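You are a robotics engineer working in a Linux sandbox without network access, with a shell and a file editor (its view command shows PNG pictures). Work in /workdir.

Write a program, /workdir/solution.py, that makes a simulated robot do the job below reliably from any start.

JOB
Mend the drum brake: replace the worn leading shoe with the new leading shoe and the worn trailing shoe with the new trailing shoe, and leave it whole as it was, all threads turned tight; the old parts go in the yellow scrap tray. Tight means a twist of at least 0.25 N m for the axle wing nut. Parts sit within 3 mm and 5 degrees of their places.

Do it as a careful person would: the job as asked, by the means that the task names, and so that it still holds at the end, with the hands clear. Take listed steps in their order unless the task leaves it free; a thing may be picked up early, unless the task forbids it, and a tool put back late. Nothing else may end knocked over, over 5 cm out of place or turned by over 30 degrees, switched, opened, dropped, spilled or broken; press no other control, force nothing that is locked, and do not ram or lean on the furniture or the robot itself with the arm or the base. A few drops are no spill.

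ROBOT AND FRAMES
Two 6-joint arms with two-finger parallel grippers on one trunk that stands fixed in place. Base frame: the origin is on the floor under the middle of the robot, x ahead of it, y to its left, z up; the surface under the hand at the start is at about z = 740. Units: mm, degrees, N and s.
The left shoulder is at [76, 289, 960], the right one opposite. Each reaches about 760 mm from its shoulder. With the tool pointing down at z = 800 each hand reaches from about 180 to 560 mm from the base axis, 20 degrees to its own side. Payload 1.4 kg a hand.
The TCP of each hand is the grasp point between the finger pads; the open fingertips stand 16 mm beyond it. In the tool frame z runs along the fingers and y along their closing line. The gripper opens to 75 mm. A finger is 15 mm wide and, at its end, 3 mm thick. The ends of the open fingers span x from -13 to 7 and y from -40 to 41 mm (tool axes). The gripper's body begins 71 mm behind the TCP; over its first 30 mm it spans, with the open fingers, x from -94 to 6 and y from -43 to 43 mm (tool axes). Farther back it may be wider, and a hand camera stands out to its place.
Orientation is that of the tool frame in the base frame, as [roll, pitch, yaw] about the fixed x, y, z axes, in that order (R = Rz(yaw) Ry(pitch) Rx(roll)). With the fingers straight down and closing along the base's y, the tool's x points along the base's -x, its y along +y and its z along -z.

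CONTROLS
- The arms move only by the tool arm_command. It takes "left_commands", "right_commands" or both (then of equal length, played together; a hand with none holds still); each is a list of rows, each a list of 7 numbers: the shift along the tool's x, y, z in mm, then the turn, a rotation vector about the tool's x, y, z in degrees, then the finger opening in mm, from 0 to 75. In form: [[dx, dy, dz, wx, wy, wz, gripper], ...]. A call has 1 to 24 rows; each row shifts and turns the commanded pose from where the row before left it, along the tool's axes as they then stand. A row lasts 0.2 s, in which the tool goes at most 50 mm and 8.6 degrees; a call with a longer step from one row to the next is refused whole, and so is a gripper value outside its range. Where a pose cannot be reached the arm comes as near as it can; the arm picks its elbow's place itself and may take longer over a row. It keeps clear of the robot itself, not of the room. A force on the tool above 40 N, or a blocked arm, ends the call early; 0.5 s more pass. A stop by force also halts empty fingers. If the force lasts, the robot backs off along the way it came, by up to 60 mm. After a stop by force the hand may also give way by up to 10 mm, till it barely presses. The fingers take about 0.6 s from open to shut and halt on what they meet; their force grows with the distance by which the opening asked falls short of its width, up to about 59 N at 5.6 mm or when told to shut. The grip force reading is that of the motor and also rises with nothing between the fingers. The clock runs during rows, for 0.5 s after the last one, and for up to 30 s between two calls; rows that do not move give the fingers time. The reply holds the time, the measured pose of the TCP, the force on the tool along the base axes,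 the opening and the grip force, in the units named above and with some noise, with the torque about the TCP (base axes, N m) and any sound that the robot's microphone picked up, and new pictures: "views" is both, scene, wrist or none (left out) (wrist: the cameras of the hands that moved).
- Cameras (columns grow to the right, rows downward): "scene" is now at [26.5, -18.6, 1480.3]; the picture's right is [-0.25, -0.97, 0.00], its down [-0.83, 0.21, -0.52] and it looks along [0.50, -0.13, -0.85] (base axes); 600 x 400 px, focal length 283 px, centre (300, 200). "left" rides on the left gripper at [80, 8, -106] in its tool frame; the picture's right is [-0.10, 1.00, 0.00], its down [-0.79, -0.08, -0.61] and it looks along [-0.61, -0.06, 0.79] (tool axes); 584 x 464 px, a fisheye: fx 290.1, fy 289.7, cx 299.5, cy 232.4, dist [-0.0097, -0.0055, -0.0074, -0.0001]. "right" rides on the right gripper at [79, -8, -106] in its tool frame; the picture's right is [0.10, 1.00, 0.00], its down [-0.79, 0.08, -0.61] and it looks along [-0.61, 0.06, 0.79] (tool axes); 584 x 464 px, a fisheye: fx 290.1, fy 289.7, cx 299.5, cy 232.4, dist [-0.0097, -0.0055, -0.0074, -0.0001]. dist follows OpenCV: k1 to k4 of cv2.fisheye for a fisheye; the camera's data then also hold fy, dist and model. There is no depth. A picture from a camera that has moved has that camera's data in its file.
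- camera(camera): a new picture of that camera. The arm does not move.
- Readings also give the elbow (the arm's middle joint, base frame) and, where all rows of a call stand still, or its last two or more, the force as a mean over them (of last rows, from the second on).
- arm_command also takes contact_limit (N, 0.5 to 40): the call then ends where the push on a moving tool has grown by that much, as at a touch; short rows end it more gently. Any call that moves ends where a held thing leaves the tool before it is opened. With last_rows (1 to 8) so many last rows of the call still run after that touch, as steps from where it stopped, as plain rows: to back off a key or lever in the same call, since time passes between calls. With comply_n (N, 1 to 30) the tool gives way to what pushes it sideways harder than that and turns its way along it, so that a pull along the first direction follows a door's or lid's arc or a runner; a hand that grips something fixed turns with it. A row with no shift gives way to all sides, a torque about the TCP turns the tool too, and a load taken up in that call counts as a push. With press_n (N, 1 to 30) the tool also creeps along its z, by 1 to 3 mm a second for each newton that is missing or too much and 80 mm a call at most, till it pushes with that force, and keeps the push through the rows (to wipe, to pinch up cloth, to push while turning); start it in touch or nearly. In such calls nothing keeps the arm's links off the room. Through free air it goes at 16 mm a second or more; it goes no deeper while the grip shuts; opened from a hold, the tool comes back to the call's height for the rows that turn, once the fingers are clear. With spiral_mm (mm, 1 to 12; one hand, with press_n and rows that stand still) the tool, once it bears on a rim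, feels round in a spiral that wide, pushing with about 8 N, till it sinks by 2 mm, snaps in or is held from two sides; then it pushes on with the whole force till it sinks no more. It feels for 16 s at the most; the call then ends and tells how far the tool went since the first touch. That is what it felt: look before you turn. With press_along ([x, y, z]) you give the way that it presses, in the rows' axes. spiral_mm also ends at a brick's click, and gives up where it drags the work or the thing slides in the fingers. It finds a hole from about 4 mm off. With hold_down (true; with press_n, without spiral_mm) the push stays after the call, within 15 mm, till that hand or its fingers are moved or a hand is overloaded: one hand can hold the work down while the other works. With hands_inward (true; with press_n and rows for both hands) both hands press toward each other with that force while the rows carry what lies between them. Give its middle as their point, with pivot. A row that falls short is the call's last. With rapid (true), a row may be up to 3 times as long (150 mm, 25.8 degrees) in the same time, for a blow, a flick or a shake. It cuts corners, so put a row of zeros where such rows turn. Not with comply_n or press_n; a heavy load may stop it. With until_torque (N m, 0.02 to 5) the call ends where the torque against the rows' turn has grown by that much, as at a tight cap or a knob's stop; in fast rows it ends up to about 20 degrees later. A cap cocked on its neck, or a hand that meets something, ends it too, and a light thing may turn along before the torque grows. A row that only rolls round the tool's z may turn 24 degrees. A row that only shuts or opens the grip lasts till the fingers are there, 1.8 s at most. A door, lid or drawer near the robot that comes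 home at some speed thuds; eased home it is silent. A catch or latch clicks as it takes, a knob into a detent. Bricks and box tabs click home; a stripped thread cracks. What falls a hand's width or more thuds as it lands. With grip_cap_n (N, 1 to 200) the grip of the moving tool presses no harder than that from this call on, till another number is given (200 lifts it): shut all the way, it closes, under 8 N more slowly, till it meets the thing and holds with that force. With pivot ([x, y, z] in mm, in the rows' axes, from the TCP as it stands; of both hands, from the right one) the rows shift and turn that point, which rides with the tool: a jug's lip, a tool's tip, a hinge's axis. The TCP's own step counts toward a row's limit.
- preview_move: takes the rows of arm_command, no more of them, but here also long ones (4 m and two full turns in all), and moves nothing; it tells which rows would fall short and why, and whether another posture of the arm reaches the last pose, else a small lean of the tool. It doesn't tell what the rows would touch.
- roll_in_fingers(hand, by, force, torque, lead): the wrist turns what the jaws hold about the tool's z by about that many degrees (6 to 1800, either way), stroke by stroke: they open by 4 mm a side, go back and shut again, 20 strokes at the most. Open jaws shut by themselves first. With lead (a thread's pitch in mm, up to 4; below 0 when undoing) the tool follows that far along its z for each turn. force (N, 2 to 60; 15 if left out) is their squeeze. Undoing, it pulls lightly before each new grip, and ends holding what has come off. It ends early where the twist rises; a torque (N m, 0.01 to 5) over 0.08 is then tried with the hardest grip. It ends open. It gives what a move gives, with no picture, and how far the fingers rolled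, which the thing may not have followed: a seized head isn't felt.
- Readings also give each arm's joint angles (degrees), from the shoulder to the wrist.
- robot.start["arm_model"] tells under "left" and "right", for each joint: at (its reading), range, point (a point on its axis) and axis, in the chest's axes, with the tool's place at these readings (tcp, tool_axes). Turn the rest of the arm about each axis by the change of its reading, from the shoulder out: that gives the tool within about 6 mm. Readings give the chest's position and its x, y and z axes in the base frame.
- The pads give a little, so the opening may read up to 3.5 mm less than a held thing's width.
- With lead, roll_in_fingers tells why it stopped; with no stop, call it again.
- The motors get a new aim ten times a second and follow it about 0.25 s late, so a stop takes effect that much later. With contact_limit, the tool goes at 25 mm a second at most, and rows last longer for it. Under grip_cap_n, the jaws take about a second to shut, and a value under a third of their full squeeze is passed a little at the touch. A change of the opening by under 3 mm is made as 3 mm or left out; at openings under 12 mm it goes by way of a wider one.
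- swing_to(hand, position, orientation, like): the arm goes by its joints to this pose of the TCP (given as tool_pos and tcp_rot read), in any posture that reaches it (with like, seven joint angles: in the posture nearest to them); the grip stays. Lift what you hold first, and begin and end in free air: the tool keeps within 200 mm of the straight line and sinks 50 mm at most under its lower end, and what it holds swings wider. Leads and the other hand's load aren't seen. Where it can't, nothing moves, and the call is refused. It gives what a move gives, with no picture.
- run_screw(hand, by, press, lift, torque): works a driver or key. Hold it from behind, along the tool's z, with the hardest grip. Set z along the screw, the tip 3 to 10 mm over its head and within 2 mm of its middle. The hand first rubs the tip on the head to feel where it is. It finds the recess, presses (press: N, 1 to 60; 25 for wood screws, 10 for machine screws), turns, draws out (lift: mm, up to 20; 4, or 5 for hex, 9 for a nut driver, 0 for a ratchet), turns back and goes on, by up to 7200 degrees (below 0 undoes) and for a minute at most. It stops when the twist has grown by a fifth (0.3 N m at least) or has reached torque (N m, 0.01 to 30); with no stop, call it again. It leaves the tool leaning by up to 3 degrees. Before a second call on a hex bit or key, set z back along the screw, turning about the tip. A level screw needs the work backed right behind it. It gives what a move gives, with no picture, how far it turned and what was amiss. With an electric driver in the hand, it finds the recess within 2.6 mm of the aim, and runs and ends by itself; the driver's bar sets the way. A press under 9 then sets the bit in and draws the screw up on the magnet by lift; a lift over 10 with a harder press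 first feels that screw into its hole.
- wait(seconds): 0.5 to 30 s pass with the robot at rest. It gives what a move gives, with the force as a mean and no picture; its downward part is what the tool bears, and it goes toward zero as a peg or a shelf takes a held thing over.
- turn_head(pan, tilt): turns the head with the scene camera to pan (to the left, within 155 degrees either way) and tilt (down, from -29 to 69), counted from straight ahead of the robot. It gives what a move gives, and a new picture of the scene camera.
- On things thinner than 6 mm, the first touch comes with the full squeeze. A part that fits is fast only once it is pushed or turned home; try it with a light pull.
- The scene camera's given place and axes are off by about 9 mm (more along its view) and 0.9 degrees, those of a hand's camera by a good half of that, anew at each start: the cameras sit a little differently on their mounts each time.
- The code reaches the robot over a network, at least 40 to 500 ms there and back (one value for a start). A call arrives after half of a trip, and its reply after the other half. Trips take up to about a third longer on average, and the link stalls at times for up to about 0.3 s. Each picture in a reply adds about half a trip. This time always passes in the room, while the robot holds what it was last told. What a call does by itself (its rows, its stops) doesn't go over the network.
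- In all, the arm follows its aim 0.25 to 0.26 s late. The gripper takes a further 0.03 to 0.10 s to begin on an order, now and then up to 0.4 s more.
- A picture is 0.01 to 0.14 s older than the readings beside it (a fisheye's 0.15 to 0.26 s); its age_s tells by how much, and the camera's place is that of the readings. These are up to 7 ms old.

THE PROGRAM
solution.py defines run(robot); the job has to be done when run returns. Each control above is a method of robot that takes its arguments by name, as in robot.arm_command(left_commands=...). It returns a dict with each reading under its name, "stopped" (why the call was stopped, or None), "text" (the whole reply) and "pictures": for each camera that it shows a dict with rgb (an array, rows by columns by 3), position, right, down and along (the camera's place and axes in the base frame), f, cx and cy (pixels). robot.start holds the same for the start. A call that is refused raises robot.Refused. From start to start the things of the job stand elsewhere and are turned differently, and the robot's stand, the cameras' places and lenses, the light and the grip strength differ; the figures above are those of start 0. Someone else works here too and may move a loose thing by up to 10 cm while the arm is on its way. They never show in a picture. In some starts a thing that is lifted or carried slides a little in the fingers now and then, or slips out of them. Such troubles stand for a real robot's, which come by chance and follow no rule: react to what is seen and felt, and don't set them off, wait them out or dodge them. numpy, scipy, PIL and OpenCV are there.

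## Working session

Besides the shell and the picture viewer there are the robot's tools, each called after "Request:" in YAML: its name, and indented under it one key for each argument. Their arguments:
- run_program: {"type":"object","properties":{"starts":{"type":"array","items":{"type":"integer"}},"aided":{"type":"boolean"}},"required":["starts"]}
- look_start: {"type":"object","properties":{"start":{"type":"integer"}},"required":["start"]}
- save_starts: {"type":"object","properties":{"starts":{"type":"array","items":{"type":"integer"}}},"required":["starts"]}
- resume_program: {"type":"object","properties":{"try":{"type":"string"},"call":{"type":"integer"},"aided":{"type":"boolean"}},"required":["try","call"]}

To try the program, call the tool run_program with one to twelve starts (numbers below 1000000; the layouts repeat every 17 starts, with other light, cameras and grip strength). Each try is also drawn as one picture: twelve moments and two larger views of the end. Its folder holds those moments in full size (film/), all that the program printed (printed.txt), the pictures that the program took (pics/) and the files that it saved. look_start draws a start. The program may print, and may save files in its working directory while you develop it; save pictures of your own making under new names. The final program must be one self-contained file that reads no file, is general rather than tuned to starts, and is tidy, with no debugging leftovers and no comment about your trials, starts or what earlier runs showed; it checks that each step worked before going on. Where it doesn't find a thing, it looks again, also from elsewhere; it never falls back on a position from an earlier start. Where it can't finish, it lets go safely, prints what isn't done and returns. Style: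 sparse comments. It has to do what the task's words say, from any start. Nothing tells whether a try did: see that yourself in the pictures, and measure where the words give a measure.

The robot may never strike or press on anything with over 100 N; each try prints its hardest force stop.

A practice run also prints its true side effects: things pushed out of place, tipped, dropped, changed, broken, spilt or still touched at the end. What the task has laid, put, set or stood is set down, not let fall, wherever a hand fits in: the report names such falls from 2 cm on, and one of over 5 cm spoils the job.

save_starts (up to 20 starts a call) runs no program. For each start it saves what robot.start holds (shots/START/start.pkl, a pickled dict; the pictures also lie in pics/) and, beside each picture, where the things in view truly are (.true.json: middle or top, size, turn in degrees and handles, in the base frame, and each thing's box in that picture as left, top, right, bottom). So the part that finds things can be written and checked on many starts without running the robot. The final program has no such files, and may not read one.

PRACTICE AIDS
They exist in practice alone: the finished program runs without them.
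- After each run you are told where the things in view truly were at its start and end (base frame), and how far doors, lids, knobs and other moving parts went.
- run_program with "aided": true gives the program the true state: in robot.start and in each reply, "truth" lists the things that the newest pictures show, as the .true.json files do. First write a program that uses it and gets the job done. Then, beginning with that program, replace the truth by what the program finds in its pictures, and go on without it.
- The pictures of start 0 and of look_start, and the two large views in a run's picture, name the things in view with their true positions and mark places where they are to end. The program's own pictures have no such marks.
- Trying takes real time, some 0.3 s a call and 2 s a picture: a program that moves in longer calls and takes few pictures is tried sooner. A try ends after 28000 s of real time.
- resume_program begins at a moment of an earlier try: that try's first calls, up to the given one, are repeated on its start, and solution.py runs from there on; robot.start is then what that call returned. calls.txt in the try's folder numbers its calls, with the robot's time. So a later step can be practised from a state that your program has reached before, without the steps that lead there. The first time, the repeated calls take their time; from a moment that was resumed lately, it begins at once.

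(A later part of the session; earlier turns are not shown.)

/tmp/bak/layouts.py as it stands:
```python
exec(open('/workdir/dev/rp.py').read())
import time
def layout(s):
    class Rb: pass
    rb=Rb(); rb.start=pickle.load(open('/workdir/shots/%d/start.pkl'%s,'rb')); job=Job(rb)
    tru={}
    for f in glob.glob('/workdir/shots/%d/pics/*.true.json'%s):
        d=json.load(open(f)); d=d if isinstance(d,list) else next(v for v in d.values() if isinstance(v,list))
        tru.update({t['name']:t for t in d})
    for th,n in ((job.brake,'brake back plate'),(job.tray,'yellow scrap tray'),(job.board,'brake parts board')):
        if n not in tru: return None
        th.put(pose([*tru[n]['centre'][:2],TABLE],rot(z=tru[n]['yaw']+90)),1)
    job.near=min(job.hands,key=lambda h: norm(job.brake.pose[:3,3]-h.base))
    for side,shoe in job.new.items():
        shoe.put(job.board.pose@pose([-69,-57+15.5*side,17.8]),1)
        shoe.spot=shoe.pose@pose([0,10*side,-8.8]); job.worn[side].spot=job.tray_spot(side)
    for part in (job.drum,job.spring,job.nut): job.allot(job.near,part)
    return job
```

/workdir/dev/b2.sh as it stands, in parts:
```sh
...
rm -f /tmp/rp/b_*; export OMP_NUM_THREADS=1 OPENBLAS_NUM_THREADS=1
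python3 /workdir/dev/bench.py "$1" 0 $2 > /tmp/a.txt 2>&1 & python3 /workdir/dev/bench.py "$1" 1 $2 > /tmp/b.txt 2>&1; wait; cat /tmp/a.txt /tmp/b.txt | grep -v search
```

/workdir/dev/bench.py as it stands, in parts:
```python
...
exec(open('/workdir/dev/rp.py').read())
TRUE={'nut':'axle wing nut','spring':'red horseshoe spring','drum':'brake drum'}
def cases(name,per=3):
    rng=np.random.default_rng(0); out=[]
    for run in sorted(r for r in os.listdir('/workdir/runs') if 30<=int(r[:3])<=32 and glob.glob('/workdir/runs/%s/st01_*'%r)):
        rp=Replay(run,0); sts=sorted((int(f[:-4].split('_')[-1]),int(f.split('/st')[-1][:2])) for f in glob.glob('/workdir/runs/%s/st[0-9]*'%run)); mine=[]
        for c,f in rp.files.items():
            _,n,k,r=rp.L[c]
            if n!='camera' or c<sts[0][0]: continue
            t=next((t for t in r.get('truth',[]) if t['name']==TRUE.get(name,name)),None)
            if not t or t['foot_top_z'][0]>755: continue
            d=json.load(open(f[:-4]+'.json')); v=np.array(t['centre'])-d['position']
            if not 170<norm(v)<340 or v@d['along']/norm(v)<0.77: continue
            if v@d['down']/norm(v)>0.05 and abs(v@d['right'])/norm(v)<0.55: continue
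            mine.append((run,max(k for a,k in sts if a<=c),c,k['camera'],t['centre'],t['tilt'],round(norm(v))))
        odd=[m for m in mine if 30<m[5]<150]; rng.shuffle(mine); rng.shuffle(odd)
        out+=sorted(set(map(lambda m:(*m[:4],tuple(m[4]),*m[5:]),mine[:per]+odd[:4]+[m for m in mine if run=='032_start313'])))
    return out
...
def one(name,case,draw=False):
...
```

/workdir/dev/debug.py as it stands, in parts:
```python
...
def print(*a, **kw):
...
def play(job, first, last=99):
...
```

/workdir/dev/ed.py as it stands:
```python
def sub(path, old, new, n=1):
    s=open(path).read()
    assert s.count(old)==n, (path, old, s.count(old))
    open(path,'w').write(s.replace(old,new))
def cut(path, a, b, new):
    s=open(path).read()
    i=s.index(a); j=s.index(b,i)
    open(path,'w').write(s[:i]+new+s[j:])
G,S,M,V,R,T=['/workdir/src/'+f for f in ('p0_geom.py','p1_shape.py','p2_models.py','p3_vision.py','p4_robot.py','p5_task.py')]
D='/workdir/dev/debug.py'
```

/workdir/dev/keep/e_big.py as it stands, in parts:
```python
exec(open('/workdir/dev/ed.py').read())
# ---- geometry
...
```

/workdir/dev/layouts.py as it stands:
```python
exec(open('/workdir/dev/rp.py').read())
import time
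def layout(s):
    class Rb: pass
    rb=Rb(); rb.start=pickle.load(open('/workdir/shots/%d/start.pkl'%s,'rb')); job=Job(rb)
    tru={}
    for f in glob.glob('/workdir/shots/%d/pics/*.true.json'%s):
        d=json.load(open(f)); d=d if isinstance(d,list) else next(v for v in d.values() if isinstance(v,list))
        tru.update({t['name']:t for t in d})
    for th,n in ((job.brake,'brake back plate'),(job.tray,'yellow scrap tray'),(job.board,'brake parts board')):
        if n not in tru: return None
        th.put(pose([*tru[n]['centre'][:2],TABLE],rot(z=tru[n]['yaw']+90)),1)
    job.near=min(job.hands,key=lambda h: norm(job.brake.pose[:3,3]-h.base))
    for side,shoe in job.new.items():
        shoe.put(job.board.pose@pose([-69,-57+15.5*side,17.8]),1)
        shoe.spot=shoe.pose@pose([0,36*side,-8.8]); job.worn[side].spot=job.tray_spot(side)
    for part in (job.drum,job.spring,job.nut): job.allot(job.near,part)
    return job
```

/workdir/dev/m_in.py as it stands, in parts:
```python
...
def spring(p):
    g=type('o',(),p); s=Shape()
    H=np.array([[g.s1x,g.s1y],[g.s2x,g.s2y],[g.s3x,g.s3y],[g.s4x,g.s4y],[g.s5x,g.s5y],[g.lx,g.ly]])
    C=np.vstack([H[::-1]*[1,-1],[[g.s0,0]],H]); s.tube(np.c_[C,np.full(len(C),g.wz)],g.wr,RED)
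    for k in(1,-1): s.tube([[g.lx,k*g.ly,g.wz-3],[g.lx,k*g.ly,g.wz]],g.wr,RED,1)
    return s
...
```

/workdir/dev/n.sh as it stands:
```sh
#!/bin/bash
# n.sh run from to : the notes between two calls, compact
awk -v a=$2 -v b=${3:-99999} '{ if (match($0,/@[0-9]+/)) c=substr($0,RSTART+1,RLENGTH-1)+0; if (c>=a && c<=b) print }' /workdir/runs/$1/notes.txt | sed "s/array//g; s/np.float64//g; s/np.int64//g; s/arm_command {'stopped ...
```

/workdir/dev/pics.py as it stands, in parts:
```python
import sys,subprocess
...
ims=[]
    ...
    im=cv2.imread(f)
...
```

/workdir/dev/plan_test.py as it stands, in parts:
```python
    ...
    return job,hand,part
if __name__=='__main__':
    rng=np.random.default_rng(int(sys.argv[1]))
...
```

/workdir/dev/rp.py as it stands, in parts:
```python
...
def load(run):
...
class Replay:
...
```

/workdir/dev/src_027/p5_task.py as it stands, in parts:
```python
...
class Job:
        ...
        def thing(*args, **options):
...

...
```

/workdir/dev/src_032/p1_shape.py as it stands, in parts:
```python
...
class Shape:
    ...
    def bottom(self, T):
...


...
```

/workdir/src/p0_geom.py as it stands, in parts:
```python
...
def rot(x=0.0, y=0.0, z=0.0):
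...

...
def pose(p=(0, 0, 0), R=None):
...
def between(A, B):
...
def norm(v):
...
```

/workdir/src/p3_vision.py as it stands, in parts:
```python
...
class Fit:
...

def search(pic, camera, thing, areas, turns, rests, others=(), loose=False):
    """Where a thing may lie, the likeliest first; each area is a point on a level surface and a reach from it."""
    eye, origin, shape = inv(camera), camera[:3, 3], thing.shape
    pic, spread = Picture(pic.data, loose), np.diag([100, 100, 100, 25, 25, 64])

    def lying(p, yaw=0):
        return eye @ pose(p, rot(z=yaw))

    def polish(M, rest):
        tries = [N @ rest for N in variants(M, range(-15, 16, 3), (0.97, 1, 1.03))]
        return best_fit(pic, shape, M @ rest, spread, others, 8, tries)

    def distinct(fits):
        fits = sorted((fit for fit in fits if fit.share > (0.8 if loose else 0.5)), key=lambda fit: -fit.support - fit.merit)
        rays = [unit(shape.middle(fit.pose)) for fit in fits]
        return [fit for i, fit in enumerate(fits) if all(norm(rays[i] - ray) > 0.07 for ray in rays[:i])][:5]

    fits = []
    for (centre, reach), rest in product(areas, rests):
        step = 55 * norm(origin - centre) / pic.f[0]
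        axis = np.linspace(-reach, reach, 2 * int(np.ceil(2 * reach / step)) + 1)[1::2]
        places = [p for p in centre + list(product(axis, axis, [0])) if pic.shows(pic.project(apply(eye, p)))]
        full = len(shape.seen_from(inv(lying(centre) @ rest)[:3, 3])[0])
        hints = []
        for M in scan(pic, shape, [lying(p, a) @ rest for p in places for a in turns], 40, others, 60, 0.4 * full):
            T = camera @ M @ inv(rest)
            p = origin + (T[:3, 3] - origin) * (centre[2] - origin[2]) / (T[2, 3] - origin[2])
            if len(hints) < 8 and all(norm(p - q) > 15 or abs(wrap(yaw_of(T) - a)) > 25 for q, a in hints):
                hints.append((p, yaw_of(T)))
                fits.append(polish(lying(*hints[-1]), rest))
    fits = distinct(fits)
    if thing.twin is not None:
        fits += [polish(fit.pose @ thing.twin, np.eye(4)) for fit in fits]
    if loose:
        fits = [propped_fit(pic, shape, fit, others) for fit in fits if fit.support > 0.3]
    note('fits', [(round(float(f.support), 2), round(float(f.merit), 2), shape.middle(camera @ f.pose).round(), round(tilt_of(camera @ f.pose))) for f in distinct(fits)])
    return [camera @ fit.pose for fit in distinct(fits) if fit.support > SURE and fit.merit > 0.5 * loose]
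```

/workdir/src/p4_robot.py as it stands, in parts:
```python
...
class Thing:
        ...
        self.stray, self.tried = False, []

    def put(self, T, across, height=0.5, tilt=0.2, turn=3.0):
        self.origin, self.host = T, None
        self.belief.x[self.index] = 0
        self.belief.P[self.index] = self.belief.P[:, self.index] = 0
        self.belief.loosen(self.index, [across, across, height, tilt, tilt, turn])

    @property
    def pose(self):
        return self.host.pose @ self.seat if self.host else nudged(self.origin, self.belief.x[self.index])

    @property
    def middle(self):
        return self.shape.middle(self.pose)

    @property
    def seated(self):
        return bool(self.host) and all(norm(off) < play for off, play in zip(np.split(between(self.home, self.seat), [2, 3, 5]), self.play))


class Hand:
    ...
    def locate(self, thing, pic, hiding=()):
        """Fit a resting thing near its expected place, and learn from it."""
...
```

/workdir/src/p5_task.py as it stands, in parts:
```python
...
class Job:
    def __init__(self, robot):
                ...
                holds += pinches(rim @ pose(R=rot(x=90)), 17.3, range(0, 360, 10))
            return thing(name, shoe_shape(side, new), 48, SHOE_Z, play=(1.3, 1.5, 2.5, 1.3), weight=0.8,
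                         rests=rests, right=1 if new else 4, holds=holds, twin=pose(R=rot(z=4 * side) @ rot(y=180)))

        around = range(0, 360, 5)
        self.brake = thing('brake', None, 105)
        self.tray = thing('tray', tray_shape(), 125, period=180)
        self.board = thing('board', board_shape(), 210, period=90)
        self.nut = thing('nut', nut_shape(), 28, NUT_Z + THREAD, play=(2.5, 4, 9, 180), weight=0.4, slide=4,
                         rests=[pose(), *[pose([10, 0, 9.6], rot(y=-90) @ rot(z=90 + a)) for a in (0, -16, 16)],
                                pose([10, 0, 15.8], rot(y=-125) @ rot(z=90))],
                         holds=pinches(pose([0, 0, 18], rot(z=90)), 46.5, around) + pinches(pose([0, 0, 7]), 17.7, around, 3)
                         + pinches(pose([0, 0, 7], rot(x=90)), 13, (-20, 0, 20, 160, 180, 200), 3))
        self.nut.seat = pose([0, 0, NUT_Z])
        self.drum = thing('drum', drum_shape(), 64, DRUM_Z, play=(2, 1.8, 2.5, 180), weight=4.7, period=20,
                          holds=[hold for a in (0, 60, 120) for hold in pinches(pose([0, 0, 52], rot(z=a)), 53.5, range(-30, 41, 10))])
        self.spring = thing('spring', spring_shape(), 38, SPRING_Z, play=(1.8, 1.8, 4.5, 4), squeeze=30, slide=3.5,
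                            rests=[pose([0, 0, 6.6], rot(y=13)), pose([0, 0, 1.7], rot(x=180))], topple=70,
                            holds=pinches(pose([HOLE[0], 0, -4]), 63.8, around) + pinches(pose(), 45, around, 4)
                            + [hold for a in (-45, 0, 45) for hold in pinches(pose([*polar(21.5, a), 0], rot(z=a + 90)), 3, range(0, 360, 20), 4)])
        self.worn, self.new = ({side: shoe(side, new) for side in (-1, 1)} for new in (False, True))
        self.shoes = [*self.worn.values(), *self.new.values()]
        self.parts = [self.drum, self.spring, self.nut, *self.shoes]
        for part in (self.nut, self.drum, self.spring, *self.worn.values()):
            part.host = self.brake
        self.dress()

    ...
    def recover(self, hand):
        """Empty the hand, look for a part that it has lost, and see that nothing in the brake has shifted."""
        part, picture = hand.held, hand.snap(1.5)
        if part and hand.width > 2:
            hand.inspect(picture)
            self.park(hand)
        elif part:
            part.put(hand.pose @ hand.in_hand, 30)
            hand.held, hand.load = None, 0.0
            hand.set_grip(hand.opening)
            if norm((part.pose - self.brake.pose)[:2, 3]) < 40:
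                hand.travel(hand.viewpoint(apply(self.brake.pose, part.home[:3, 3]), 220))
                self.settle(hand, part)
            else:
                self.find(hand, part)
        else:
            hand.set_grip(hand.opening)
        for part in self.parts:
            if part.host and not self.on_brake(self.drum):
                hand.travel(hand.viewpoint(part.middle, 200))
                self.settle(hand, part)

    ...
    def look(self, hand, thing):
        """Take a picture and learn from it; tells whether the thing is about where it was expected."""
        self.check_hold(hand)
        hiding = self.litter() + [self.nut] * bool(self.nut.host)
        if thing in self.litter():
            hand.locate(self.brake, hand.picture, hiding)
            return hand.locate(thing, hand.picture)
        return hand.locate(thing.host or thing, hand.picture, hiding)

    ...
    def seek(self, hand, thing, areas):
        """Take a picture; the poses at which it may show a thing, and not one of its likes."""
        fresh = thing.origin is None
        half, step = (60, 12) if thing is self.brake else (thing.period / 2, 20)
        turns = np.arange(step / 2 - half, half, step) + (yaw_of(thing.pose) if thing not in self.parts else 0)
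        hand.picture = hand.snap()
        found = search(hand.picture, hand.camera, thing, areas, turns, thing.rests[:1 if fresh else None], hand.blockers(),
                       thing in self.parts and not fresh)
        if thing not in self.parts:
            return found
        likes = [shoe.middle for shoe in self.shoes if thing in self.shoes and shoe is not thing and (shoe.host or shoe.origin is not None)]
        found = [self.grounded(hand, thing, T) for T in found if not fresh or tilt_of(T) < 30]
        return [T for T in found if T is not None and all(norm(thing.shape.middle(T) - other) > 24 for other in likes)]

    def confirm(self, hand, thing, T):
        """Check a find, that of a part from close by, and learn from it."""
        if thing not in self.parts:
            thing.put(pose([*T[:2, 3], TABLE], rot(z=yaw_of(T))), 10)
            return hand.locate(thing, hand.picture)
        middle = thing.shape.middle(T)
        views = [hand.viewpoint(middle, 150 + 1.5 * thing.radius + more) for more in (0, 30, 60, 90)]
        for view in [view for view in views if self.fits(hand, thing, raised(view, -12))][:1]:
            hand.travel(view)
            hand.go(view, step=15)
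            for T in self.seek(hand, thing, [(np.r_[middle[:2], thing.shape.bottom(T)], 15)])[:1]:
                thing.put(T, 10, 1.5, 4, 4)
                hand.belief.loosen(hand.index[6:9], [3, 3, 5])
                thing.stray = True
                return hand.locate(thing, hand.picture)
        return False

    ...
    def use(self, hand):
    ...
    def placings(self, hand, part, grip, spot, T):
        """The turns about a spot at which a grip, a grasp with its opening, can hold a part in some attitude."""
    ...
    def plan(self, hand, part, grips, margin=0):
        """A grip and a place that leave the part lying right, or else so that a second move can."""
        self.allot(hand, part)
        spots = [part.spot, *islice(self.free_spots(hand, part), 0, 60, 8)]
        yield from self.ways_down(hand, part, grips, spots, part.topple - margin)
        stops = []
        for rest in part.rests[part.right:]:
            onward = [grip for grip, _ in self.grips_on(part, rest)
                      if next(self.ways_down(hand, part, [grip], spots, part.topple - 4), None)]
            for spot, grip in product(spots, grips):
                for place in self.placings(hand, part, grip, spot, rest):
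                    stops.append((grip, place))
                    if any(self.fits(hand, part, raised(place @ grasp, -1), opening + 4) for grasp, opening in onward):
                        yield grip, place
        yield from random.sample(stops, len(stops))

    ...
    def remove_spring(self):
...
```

View /tmp/o.png

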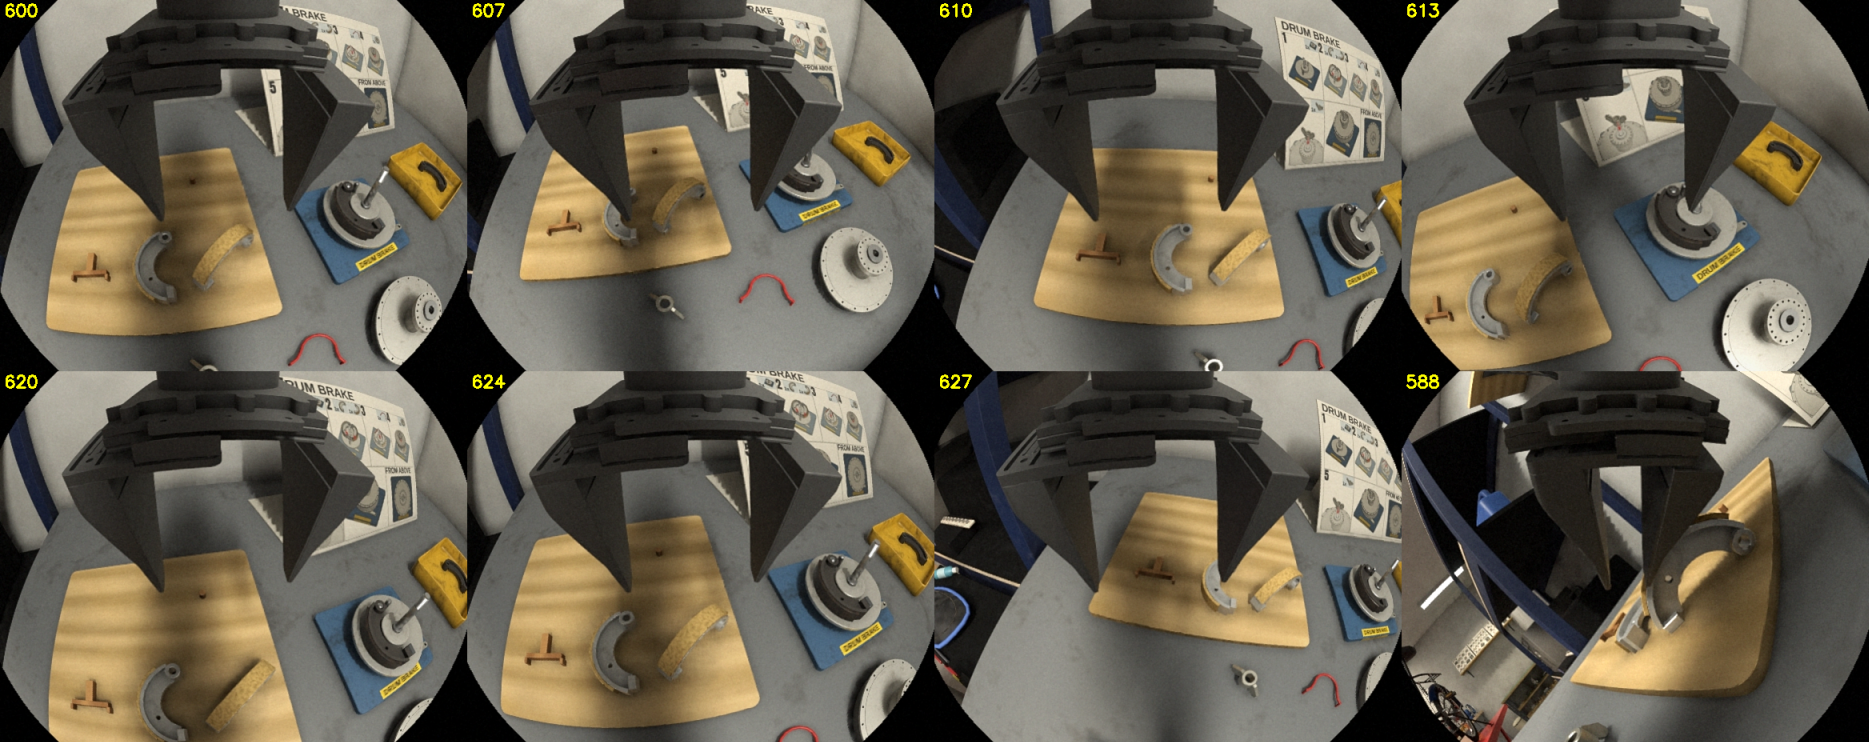

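```bash
cd /workdir && cat > /tmp/e.py <<'EOF'
exec(open('/workdir/dev/ed.py').read())
sub(T,"pose([10, 0, 15.8], rot(y=-125) @ rot(z=90))],","pose([10, 0, 15.8], rot(y=-125) @ rot(z=90)), pose([0, 0, 24.3], rot(x=180))],")
sub(T,"""            for spot, grip in product(spots, grips):
                for place in self.placings(hand, part, grip, spot, rest):""","""            for spot, grip in product(spots[part in self.shoes:], grips):
                for place in self.placings(hand, part, grip, spot, rest):""")
EOF
python3 /tmp/e.py; cat dev/plan_test.py; cat > /tmp/t.py <<'EOF'
exec(open('/workdir/dev/bench.py').read().replace("__name__=='__main__'","False"))
rp=Replay('033_start311',0)
cs=[c for c in rp.files if 180<c<385]
print(cs)
for c in cs[int(sys.argv[1])::6]:
    t=next((t for t in rp.L[c][3].get('truth',[]) if t['name']=='axle wing nut'),None)
    if t: one('nut',('033_start311',1,c,'left',t['centre'],t['tilt'],round(norm(np.array(t['centre'])-json.load(open(rp.files[c][:-4]+'.json'))['position']))))
EOF
export OMP_NUM_THREADS=1 OPENBLAS_NUM_THREADS=1; python3 /tmp/t.py 0 > /tmp/a.txt 2>&1 & python3 /tmp/t.py 1 > /tmp/b.txt 2>&1; wait; cat /tmp/a.txt /tmp/b.txt
```

```text
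exec(open('/workdir/dev/layouts.py').read())
from collections import Counter
def note(*a): pass
def std(job,hand,part):
    az=job.azimuth(hand,job.brake)
    if part is job.nut:
        yaw=180*(abs(job.azimuth(hand,part))>90); home=pose([0,0,NUT_Z+THREAD],rot(z=az+30-yaw))
        return job.choose(hand,partial(job.nut_grasp,yaw),job.brake.pose@raised(home,25)),45
    if part is job.drum: return job.choose(hand,lambda l:pinch([0,0,43],az,l,4.6),job.brake.pose@raised(part.home,85)),75
    if part is job.spring: return job.choose(hand,lambda l:pinch([HOLE[0],0,-2.8],0,l,4),job.brake.pose@raised(part.home,25)),75
    side=1 if 'trailing' in part.name else -1; yaw=0.7*az
    return job.choose(hand,lambda l:pinch([*polar(47.9,yaw+90*side),1.5],yaw,l,5.5),job.brake.pose@raised(part.home,28)),21
def chain(job,hand,part):
    out=[]
    for n in range(5):
        g,o=std(job,hand,part)
        if job.fits(hand,part,part.pose@g,o,3*(n==0)): return out+['ok']
        grips=job.grips_on(part,part.pose)
        for margin in (6,3,0,-1.5):
            good=[g for g,_ in grips if job.promising(hand,part,*g,margin)]
            if good: break
        if not good: return out+['NOGRIP']
        if margin<6: out.append(margin)
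        r=next(job.plan(hand,part,good,4),None)
        if r is None: return out+['NOPLAN']
        (g,o),place=r
        rest=min(part.rests,key=lambda R:tilt_of(place@inv(R))); t=tilt_of(place@inv(rest))
        if t>3 or True:
            if t>20: rest=min(part.rests[:part.right],key=lambda R:tilt_of(place@inv(R))); t=tilt_of(place@inv(rest))
            M=place@inv(rest); ax=np.cross(M[:3,2],[0,0,1]); R=rot(*unit(ax)*t)@M[:3,:3]
            mid=part.shape.middle(place); z=TABLE+(9 if norm(mid[:2]-job.board.pose[:2,3])<150 and 'new' in part.name else 0)
            if 'worn' in part.name and (abs(apply(inv(job.tray.pose),mid)[:2])<(70,90)).all(): z=TABLE+4
            T=pose([0,0,z],R)@rest; T=shifted(T,[*(mid-part.shape.middle(T))[:2],0])
        out.append('l%d/h%d>r%d/t%d'%(180-tilt_of(part.pose@g),heading(part.pose@g),[i for i,R in enumerate(part.rests) if R is rest][0],t))
        part.put(T,1)
        if 'worn' in part.name and job.in_tray(part): return out+['ok']
    return out+['LOOP']
def scene(s,name):
    job=layout(s); stage={'nut':1,'drum':2,'spring':3}.get(name,3)
    for p in (job.nut,job.drum,job.spring)[:stage]:
        g,o=(job.nut_grasp(0,20),45) if p is job.nut else std(job,job.near,p)
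        p.put(next(job.plan(job.near,p,[(g,o)]))[1],1)
    part=next(p for p in job.parts if p.name==name)
    if part.host or 'new' in name:
        w=job.worn[1 if 'trailing' in name else -1]; w.put(w.spot@w.rests[0],1)
    job.dress()
    hand=job.near if part not in job.shoes else job.left if 'new' in name else job.right
    return job,hand,part
if __name__=='__main__':
    rng=np.random.default_rng(int(sys.argv[1]))
    for name in sys.argv[3:]:
        C=Counter()
        for it in range(int(sys.argv[2])):
            job,hand,part=scene(int(rng.integers(17)),name)
            k=int(rng.integers(len(part.rests))) if 'K' not in os.environ else int(os.environ['K'])
            while True:
                u=rng.random(); p=u*job.brake.pose[:3,3]+(1-u)*part.spot[:3,3]+[*rng.normal(0,45,2),0]; p[2]=TABLE+4*0
                T=pose(p,rot(z=rng.uniform(-180,180)))@part.rests[k]
                up=[z for z in (0,4,9) if job.gap(part,apply(raised(T,z+0.5),part.shape.points))>-0.6]
                if up and p[0]>200: T=raised(T,up[0]); break
            part.put(T,1); t=time.time(); r=chain(job,hand,part); C[k,r[-1]]+=1
            print(name,hand.side[0],'rest',k,p[:2].round(),round(yaw_of(T@inv(part.rests[k]))),'brake',job.brake.pose[:2,3].round(),r,'%.0fs'%(time.time()-t),flush=True)
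        print(sorted(C.items()))
[182, 186, 190, 193, 197, 200, 203, 207, 209, 213, 216, 219, 223, 225, 229, 232, 236, 238, 242, 245, 249, 251, 255, 258, 262, 265, 268, 272, 274, 278, 281, 284, 288, 290, 294, 297, 300, 304, 306, 310, 313, 317, 319, 323, 326, 330, 332, 337, 340, 344, 346, 350, 353, 357, 359, 363, 366, 369, 373, 375, 379, 382]
311 182 t180 d266 OK  true [(0.8, 0.66, 176, -7)] false [(0.57, 0.45)] 9s
311 203 t180 d285 OK  true [(0.89, 0.82, 179, -4)] false [(0.67, 0.59)] 10s
311 223 t180 d198 OK  true [(0.74, 0.69, 177, -7)] false [(0.66, 0.63)] 14s
311 242 t180 d263 OK  true [(0.67, 0.63, 2, 4)] false [(0.39, 0.31)] 10s
311 262 t180 d197 OK  true [(0.72, 0.58, 21, 0)] false [(0.61, 0.56)] 15s
311 281 t180 d165 OK  true [(0.71, 0.55, 179, 1)] false [(0.58, 0.42)] 16s
311 300 t180 d279 OK  true [(0.88, 0.81, 178, -4)] false [(0.64, 0.49)] 11s
311 319 t180 d191 OK  true [(0.73, 0.74, 175, -6)] false [(0.36, 0.36)] 12s
311 340 t180 d284 OK  true [(0.8, 0.76, 177, -2)] false [(0.69, 0.64)] 11s
311 359 t180 d199 OK  true [(0.76, 0.74, 177, -3)] false [(0.55, 0.42)] 14s
311 379 t180 d273 OK  true [(0.96, 0.93, 176, -8)] false [] 10s
[182, 186, 190, 193, 197, 200, 203, 207, 209, 213, 216, 219, 223, 225, 229, 232, 236, 238, 242, 245, 249, 251, 255, 258, 262, 265, 268, 272, 274, 278, 281, 284, 288, 290, 294, 297, 300, 304, 306, 310, 313, 317, 319, 323, 326, 330, 332, 337, 340, 344, 346, 350, 353, 357, 359, 363, 366, 369, 373, 375, 379, 382]
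311 186 t180 d200 BAD true [(0.7, 0.48, 21, 0)] false [(0.67, 0.55)] 13s
311 207 t180 d199 OK  true [(0.78, 0.67, 177, -4)] false [(0.56, 0.37)] 13s
311 225 t180 d198 OK  true [(0.83, 0.76, 176, -6)] false [(0.63, 0.53)] 13s
311 245 t180 d284 OK  true [(0.93, 0.9, 178, -4)] false [(0.64, 0.47)] 10s
311 265 t180 d288 OK  true [(0.8, 0.7, 178, -3)] false [(0.58, 0.58)] 9s
311 284 t180 d283 OK  true [(0.88, 0.77, 173, -14)] false [(0.66, 0.48)] 12s
311 304 t180 d188 OK  true [(0.76, 0.63, 176, -7)] false [(0.66, 0.6)] 13s
311 323 t180 d264 OK  true [(0.76, 0.63, 177, -10)] false [(0.54, 0.3)] 9s
311 344 t180 d198 OK  true [(0.77, 0.61, 178, -3)] false [(0.63, 0.5)] 14s
311 363 t180 d275 OK  true [(0.8, 0.73, 8, -4)] false [(0.67, 0.53)] 11s
311 382 t180 d165 OK  true [(0.83, 0.56, 177, -8)] false [] 16s
```

```bash
cd /workdir && dev/n.sh 033_start315 395 | cut -c1-190
```

```text
 83 l held new trailing shoe sup 0.94 d [-0.2 0.2 0.3 0.1 -0. -0. ] at [522.2 8.3 76.8] [0. -0.1 0.6] @397
 84 l see brake sup 0.88 d [-0.3 -0.8 0.6 -0.3 0. 0. ] at [521.6 8. 0. ] [-0.1 -0. 2.6] @397
 slide [-1.5 -0.2 -1.8 -0.3 -0.3 0.8] @397
 85 l held new trailing shoe sup 0.92 d [-0.1 -0. 0.1 -0.2 0.1 -0.2] at [521.4 9.2 66.6] [-0.1 -0. 0.5] @401
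 86 l see brake sup 0.86 d [0.4 0.4 -0.1 -0.1 0. 0. ] at [521.6 8. 0. ] [-0. -0. 2.6] @401
 height [-0.2 1.5 12.6] 0.46 @410
 height [-0.2 1.5 12.6] 0.46 @410
 87 l held new trailing shoe sup 0.94 d [-0.1 -0. 0.3 -0.3 0.4 -0.2] at [520.7 9.6 45.2] [-0.1 0.5 0.3] @414
 88 l see brake sup 0.82 d [-0.2 -0.7 -0.8 -0.2 -0.1 0. ] at [521.6 8. 0. ] [-0. -0. 2.6] @414
 height [-0.2 0.7 0.6] 0.59 @414
 89 l see brake sup 0.87 d [0.2 0.6 1.1 0.3 0.1 0.1] at [521.6 7.9 0.1] [-0.1 -0. 2.6] @420
 90 l meas new trailing shoe sup 0.94 d [0.2 0.1 -0. 0.3 -0.2 0.4] @420
 seat [0.2 0.1 45. 0.3 -0.2 0.4] @420
STEP 8 refit the spring @420 t 1086
 91 l see spring sup 1.00 d [-0.9 1.6 -0.8 0. 0. -0.1] at [332.7 140.9 6.7] [3.1 12.1 -30.7] @423
 92 l see spring sup 0.99 d [0.1 -0. 0. 0.1 0.1 0.1] at [332.7 140.9 6.7] [3.2 12.2 -30.6] @428
 93 l held spring sup 0.93 d [0.1 -0.3 -0.1 0.8 -0.5 -1. ] at [332.5 141.3 25.9] [3.8 11.6 -31.7] @438
 slide [-0.6 0.1 -1.1 0.5 0.2 -1.1] @438
 94 l held spring sup 0.79 d [-0.1 0.2 0. -0.5 2.4 0.9] at [521.6 9.6 164.5] [-1.1 2.4 3.1] @441
 95 l see brake sup 0.87 d [-0.8 0.5 -0.2 0.4 0. -0.2] at [521.8 7.7 0. ] [-0.1 -0. 2.6] @441
 96 l held spring sup 0.78 d [-0.3 -0.1 0.1 -0.1 -0.2 -1.4] at [519.1 7.4 75.6] [-0.1 0. 1.4] @444
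 97 l see brake sup 0.86 d [-0.2 -0.3 0.6 -0.2 0.1 -0. ] at [521.8 7.8 0.1] [-0.1 -0. 2.6] @444
 slide [-0.6 -0.1 -0.4 -0.2 -1.9 -1.4] @444
 INJECT spring-in [518.9 7.2 62.8] @445
 MISHAP injected @446
 98 l held spring sup 0.67 d [0.3 0.5 -8.1 4.6 3.7 0.4] at [519.5 8.3 53.9] [4.4 4. 3.1] @448
 place 13 [334.7 139. 742. ] 13 -28 @448
 !! call 449 row 4 (left hand): the held thing left the tool
 truth red horseshoe spring [512.0, 17.0, 788.0] yaw -85.0 tilt 8 [777.0, 799.0]
 MISHAP stopped in row 4 (left hand): the held thing left the tool
 99 l see brake sup 0.86 d [-3.5 3.8 -0.4 0.2 -0.3 0.4] at [522. 7.8 0. ] [-0.1 -0. 2.4] @455
 100 l meas spring sup 0.97 d [-0.6 0.1 2. 5.3 3.4 1.7] @455
 seat [-0.6 0.1 51.6 5.3 3.4 1.7] @455
 fits [(0.89, 0.78, [525, 10, 788.], 8), (0.4, 0.25, [508, 8, 832.], 13), (0.45, 0.1, [484, 26, 808.], 178), (0.36, 0.14, [552, 40, 786.], 14), (0.42, 0.07, [519, 52, 789.], 12)] @458
 fits [(0.88, 0.78, [524, 8, 788.], 8), (0.52, 0.23, [521, -27, 796.], 29), (0.38, 0.07, [523, 48, 781.], 11), (0.34, 0.03, [494, 19, 781.], 14)] @462
 101 l see spring sup 0.89 d [-0.4 0.3 0.4 0.2 -0.4 0.1] at [521.3 7.8 52.5] [5.9 4.6 4.5] @462
 102 l see brake sup 0.89 d [-0.1 -0.5 -0.4 -0. -0.1 -0. ] at [522. 7.8 0. ] [-0.1 -0. 2.4] @465
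 103 l meas new leading shoe sup 0.87 d [-0. 0. 0.1 -0.3 0. -0.4] @465
 seat [-0. 0. 45.1 -0.3 0. -0.4] @465
 104 l see brake sup 0.88 d [0.8 0.9 -0.2 0.1 0.1 0. ] at [522.1 8. 0. ] [-0.1 -0. 2.3] @468
 105 l meas new trailing shoe sup 0.90 d [0.1 -0. 0.1 -0.2 -0.3 0.2] @468
 seat [0.1 -0. 45.1 -0.2 -0.3 0.2] @468
 truth red horseshoe spring [512.0, 17.0, 788.0] yaw -85.0 tilt 8 [777.0, 799.0]
 stray 1 3 7 51 4 58 to 13 @468
 106 l see brake sup 0.86 d [0. -0.3 1.2 -0. 0.1 0. ] at [522.1 7.9 0. ] [-0.1 -0. 2.3] @474
 107 l see spring sup 0.73 d [-0.1 -0.1 -0.1 -0.1 0. -0.1] at [521.4 8.4 52.6] [5.7 4.7 4.2] @474
 108 l see brake sup 0.75 d [0.2 1.1 0.3 0. -0.1 0.2] at [522.1 8. 0.1] [-0. -0. 2.3] @477
 109 l MISS spring sup 0.52 d [-0. 0. 0. -0.2 -0.1 -0. ] at [521.4 8.4 52.6] [5.8 4.7 4.2] @477
 fits [(0.91, 0.79, [523, 8, 787.], 9), (0.4, 0.19, [548, 40, 787.], 18), (0.48, 0.08, [519, 49, 783.], 12), (0.43, 0.07, [482, 25, 809.], 177)] @480
 fits [(0.84, 0.78, [524, 6, 796.], 173), (0.4, 0.15, [540, -48, 763.], 17), (0.38, 0.09, [529, 43, 766.], 12), (0.32, 0.06, [504, 13, 760.], 12)] @484
 110 l see spring sup 0.83 d [-8.7 -8.2 -12.5 -0.4 0.3 0.1] at [521.6 6.1 39.4] [-174.1 -6.9 5.7] @484
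 MISHAP the spring was not where it had been @484
```

```bash
cd /workdir && grep -n -A22 "def settle" dev/src_030/p5_task.py dev/src_032/p5_task.py | cut -d- -f3- | cut -c1-170; grep -n -A14 "def fit_spring" dev/src_030/p5_task.py | cut -c1-170; python3 dev/pics.py 033_start315 4 0.7 ov098 ov100 ov101 ov107 ov109 ov110 477 484
```

```text
dev/src_030/p5_task.py:122:    def settle(self, hand, part):
        """See how a part has come to rest in the brake, or else where it has gone."""
        part.host, part.seat = self.brake, part.home
        self.dress()
        self.look(hand, self.brake)
        turns = range(-90, 90, 6) if part is self.nut else range(-12, 13, 3)
        seat = self.measure(hand, part, [2, 2, 4, 5, 5, max(turns)], turns)
        note('seat', seat)
        if seat is None:
            part.put(part.pose, 30)
            self.dress()
            self.find(hand, part)
        else:
            part.seat = seat
            self.dress()

    def find(self, hand, thing, around=None):
        """Search for a thing from one viewpoint after another."""
        thing = thing.host or thing
        expected = thing.pose if around is None else around
        centre, over_brake = np.r_[expected[:2, 3], TABLE], apply(self.brake.pose, [0, 0, 48])
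        half, step = (60, 12) if thing is self.brake else (thing.period / 2, 20)
        turns = yaw_of(expected) + np.arange(step / 2 - half, half, step)

dev/src_032/p5_task.py:132:    def settle(self, hand, part):
        """See how a part has come to rest in the brake, or else where it has gone."""
        part.host, part.seat = self.brake, part.home
        self.dress()
        self.look(hand, self.brake)
        turns = range(-90, 90, 6) if part is self.nut else range(-12, 13, 3)
        seat = self.measure(hand, part, [2, 2, 4, 5, 5, max(turns)], turns)
        note('seat', seat)
        part.seat = part.home if seat is None else seat
        if seat is None or not part.seated:
            part.put(part.pose, 30)
        self.dress()
        if not part.host:
            self.find(hand, part)

    def grounded(self, hand, part, T):
        """A pose moved along the line of sight onto what lies under it; None where it cannot be."""
        sight = hand.camera[:3, 3] - part.shape.middle(T)
        tries = [shifted(T, d * sight) for d in np.linspace(-0.08, 0.08, 33)]
        free = [P for P in tries if self.gap(part, apply(P, part.shape.points)) > -0.7]
        return T if len(free) == len(tries) else next(iter(free), None)

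    def seek(self, hand, thing, areas):
552:    def fit_spring(self):
553-        hand, spring = self.use(self.near), self.spring
554-        if spring.seated:
555-            return
556-        if spring.host:
557-            self.remove_spring()
558-        grasp = self.choose(hand, lambda lean: pinch([HOLE[0], 0, -2.8], 0, lean, 4), self.brake.pose @ raised(spring.home, 25))
559-        self.pick(hand, spring, grasp, 75, 63.8, 20)
560-        self.insert(hand, grasp, shifted(spring.home, [-1.6, 0, 0]), [HOLE[0], 0, 0], 9.4, 2.4, 1.5)
561-        self.leave(hand, 69)
562-
563-    # ------------------------------------------------------------ the shoes
564-
565-    def pick_shoe(self, hand, shoe, side):
566-        yaw = 0.7 * self.azimuth(hand, self.brake)
```

View /tmp/o.png

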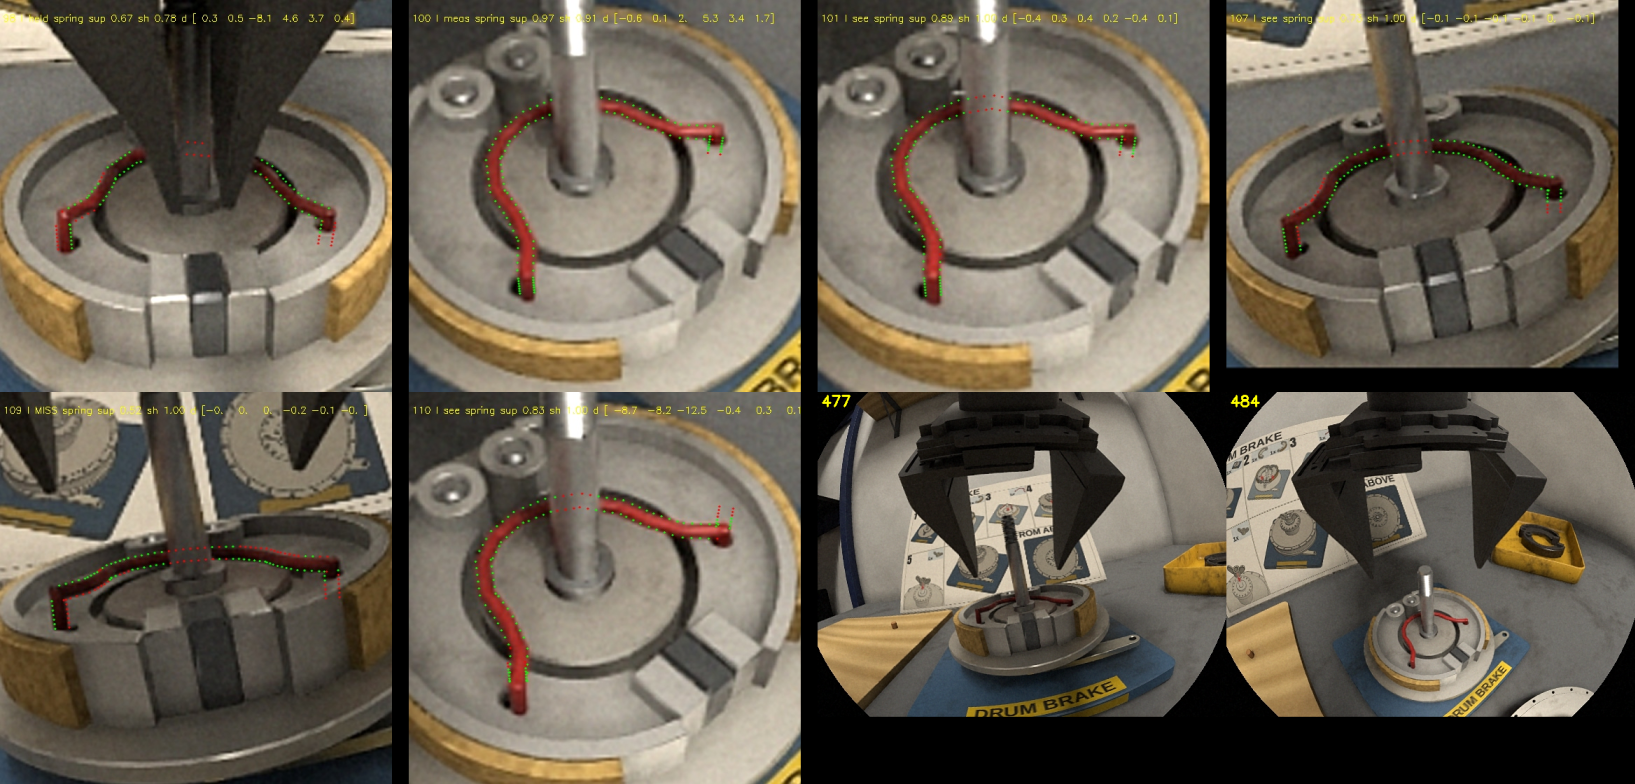

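```bash
cd /workdir && cat > /tmp/e.py <<'EOF'
exec(open('/workdir/dev/ed.py').read())
sub(R,"""    @property
    def seated(self):
        return bool(self.host) and all(norm(off) < play for off, play in zip(np.split(between(self.home, self.seat), [2, 3, 5]), self.play))
""","""    @property
    def misfit(self):
        \"\"\"How far it sits from its home, in units of its play.\"\"\"
        return max(norm(off) / play for off, play in zip(np.split(between(self.home, self.seat), [2, 3, 5]), self.play))

    @property
    def seated(self):
        return bool(self.host) and self.misfit < 1
""")
sub(T,"""        if part and hand.width > 2:
""","""        on_axle = part not in self.shoes and 6 < hand.width < 11.5
        if part and hand.width > 2 and not on_axle:
""")
sub(T,"if seat is None or not part.seated:","if seat is None or part.misfit > (3 if len(part.tried) < 2 else 1):")
sub(T,"""            hand.locate(self.brake, hand.picture, hiding)
            return hand.locate(thing, hand.picture)""","""            hand.locate(self.brake, hand.picture, hiding)
            return hand.locate(thing, hand.picture, [self.brake])""")
sub(T,"""        hand, spring = self.use(self.near), self.spring
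        if spring.seated:
            return
""","""        hand, spring = self.use(self.near), self.spring
        if spring.seated:
            return
        if spring.host:
            self.remove_spring()
""")
sub(T,"weight=0.4, slide=4,\n","weight=0.4, slide=4,\n                         twin=pose([0, 0, 13.8], rot(x=180)),\n")
sub(T,"pose([0, 0, 1.7], rot(x=180))], topple=70,\n","pose([0, 0, 1.7], rot(x=180))], topple=70, twin=pose(R=rot(x=180)),\n")
sub(T,"def seek(self, hand, thing, areas):","def seek(self, hand, thing, areas, guesses=()):")
sub(T,"""                       thing in self.parts and not fresh)""","""                       thing in self.parts and not fresh, guesses)""")
sub(T,"thing.shape.bottom(T)], 15)])[:1]","thing.shape.bottom(T)], 15)], [T])[:1]")
sub(V,"others=(), loose=False):","others=(), loose=False, guesses=()):")
sub(V,"""    def polish(M, rest):""","""    def polish(M, rest=np.eye(4)):""")
sub(V,"""    fits = []
    for (centre""","""    fits = [polish(eye @ T) for T in guesses]
    for (centre""")
sub(V,"polish(fit.pose @ thing.twin, np.eye(4))","polish(fit.pose @ thing.twin)")
EOF
python3 /tmp/e.py; export OMP_NUM_THREADS=1 OPENBLAS_NUM_THREADS=1; python3 /tmp/t.py 0 > /tmp/a.txt 2>&1 & python3 /tmp/t.py 1 > /tmp/b.txt 2>&1; wait; cat /tmp/a.txt /tmp/b.txt | grep -v '^\['; (K=5 python3 dev/plan_test.py 1 8 nut > /tmp/a.txt 2>&1 & python3 dev/plan_test.py 2 8 "new leading shoe" > /tmp/b.txt 2>&1; wait); cat /tmp/a.txt /tmp/b.txt
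```

```text
311 182 t180 d266 OK  true [(0.8, 0.66, 176, -7)] false [(0.57, 0.45)] 10s
311 203 t180 d285 OK  true [(0.89, 0.82, 179, -4)] false [(0.65, 0.62)] 11s
311 223 t180 d198 OK  true [(0.74, 0.69, 177, -7)] false [(0.71, 0.64)] 16s
311 242 t180 d263 OK  true [(0.67, 0.63, 2, 4)] false [(0.39, 0.31)] 10s
311 262 t180 d197 OK  true [(0.72, 0.58, 21, 0)] false [(0.61, 0.56)] 17s
311 281 t180 d165 OK  true [(0.71, 0.55, 179, 1)] false [(0.58, 0.42)] 17s
311 300 t180 d279 OK  true [(0.88, 0.81, 178, -4)] false [(0.64, 0.49)] 12s
311 319 t180 d191 OK  true [(0.73, 0.74, 175, -6)] false [(0.36, 0.36)] 13s
311 340 t180 d284 OK  true [(0.8, 0.76, 177, -2)] false [(0.69, 0.64)] 12s
311 359 t180 d199 OK  true [(0.76, 0.74, 177, -3)] false [(0.55, 0.43)] 15s
311 379 t180 d273 OK  true [(0.96, 0.93, 176, -8)] false [] 10s
311 186 t180 d200 OK  true [(0.76, 0.68, 178, -4)] false [(0.67, 0.55)] 15s
311 207 t180 d199 OK  true [(0.78, 0.67, 177, -4)] false [(0.51, 0.45)] 16s
311 225 t180 d198 OK  true [(0.83, 0.76, 176, -6)] false [(0.63, 0.53)] 15s
311 245 t180 d284 OK  true [(0.93, 0.9, 178, -4)] false [(0.64, 0.47)] 12s
311 265 t180 d288 OK  true [(0.8, 0.7, 178, -3)] false [(0.58, 0.58)] 10s
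311 284 t180 d283 OK  true [(0.88, 0.77, 173, -14)] false [(0.66, 0.48)] 13s
311 304 t180 d188 OK  true [(0.76, 0.63, 176, -7)] false [(0.66, 0.6)] 13s
311 323 t180 d264 OK  true [(0.76, 0.63, 177, -10)] false [(0.59, 0.5)] 9s
311 344 t180 d198 OK  true [(0.77, 0.61, 178, -3)] false [(0.6, 0.53)] 16s
311 363 t180 d275 OK  true [(0.8, 0.73, 8, -4)] false [(0.67, 0.53)] 13s
311 382 t180 d165 OK  true [(0.83, 0.56, 177, -8)] false [] 15s
nut l rest 5 [379. 197.] 18 brake [485.  77.] ['l0/h-72>r5/t0', 'l4/h48>r5/t0', 'l15/h25>r5/t0', 'l30/h-27>r5/t0', 'l4/h32>r5/t0', 'LOOP'] 38s
nut l rest 5 [348. 260.] -61 brake [485.  77.] ['l34/h-61>r5/t0', 'l34/h32>r4/t0', 'l0/h18>r1/t0', 'l39/h-41>r0/t3', 'ok'] 17s
nut r rest 5 [ 374. -257.] -79 brake [512. -91.] ['l29/h-79>r5/t0', 'l4/h57>r5/t0', 'l24/h-86>r5/t0', 'l0/h-32>r5/t0', 'l15/h-56>r5/t0', 'LOOP'] 51s
nut l rest 5 [415. 139.] 169 brake [512.  18.] ['l34/h-100>r5/t0', 'l0/h-120>r5/t0', 'l25/h75>r5/t0', 'l30/h65>r5/t0', 'l40/h111>r4/t0', 'LOOP'] 57s
nut r rest 5 [ 321. -293.] 41 brake [512. -91.] ['l4/h40>r5/t0', 'l20/h30>r5/t0', 'l15/h-104>r5/t0', 'l9/h27>r5/t0', 'l15/h132>r5/t0', 'LOOP'] 58s
nut l rest 5 [357. 175.] 33 brake [485.  77.] ['l19/h33>r5/t0', 'l15/h-71>r5/t0', 'l9/h-94>r5/t0', 'l35/h-91>r5/t0', 'l20/h88>r5/t0', 'LOOP'] 40s
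nut l rest 5 [395. 264.] 103 brake [512.  18.] ['l54/h-76>r5/t0', 'l54/h-78>r5/t0', 'l35/h-113>r5/t0', 'l25/h-119>r5/t0', 'l4/h65>r5/t0', 'LOOP'] 60s
nut r rest 5 [358.  10.] -151 brake [503. -84.] ['l19/h-60>r5/t0', 'l40/h133>r4/t0', 'l0/h-31>r1/t0', 'l19/h-46>r0/t23', 'ok'] 21s
[((5, 'LOOP'), 6), ((5, 'ok'), 2)]
new leading shoe l rest 1 [515. 173.] 65 brake [485.  27.] ['NOPLAN'] 3s
new leading shoe l rest 3 [445. 199.] -115 brake [485.  77.] ['l22/h65>r0/t19', 'ok'] 0s
new leading shoe l rest 2 [475. 194.] -144 brake [512.  18.] ['l35/h-144>r0/t15', 'l0/h0>r0/t0', 'ok'] 1s
new leading shoe l rest 1 [468.  50.] 102 brake [503. -84.] ['l29/h77>r2/t0', 'l0/h15>r0/t19', 'ok'] 18s
new leading shoe l rest 0 [485. 138.] 8 brake [521.  19.] ['ok'] 0s
new leading shoe l rest 0 [588. 238.] 97 brake [502.  67.] ['l5/h-130>r0/t0', 'ok'] 0s
new leading shoe l rest 0 [486. 243.] 117 brake [520.  93.] ['ok'] 0s
new leading shoe l rest 2 [481. 248.] 62 brake [508.  35.] ['l38/h61>r0/t15', 'ok'] 0s
[((0, 'ok'), 3), ((1, 'NOPLAN'), 1), ((1, 'ok'), 1), ((2, 'ok'), 2), ((3, 'ok'), 1)]
```

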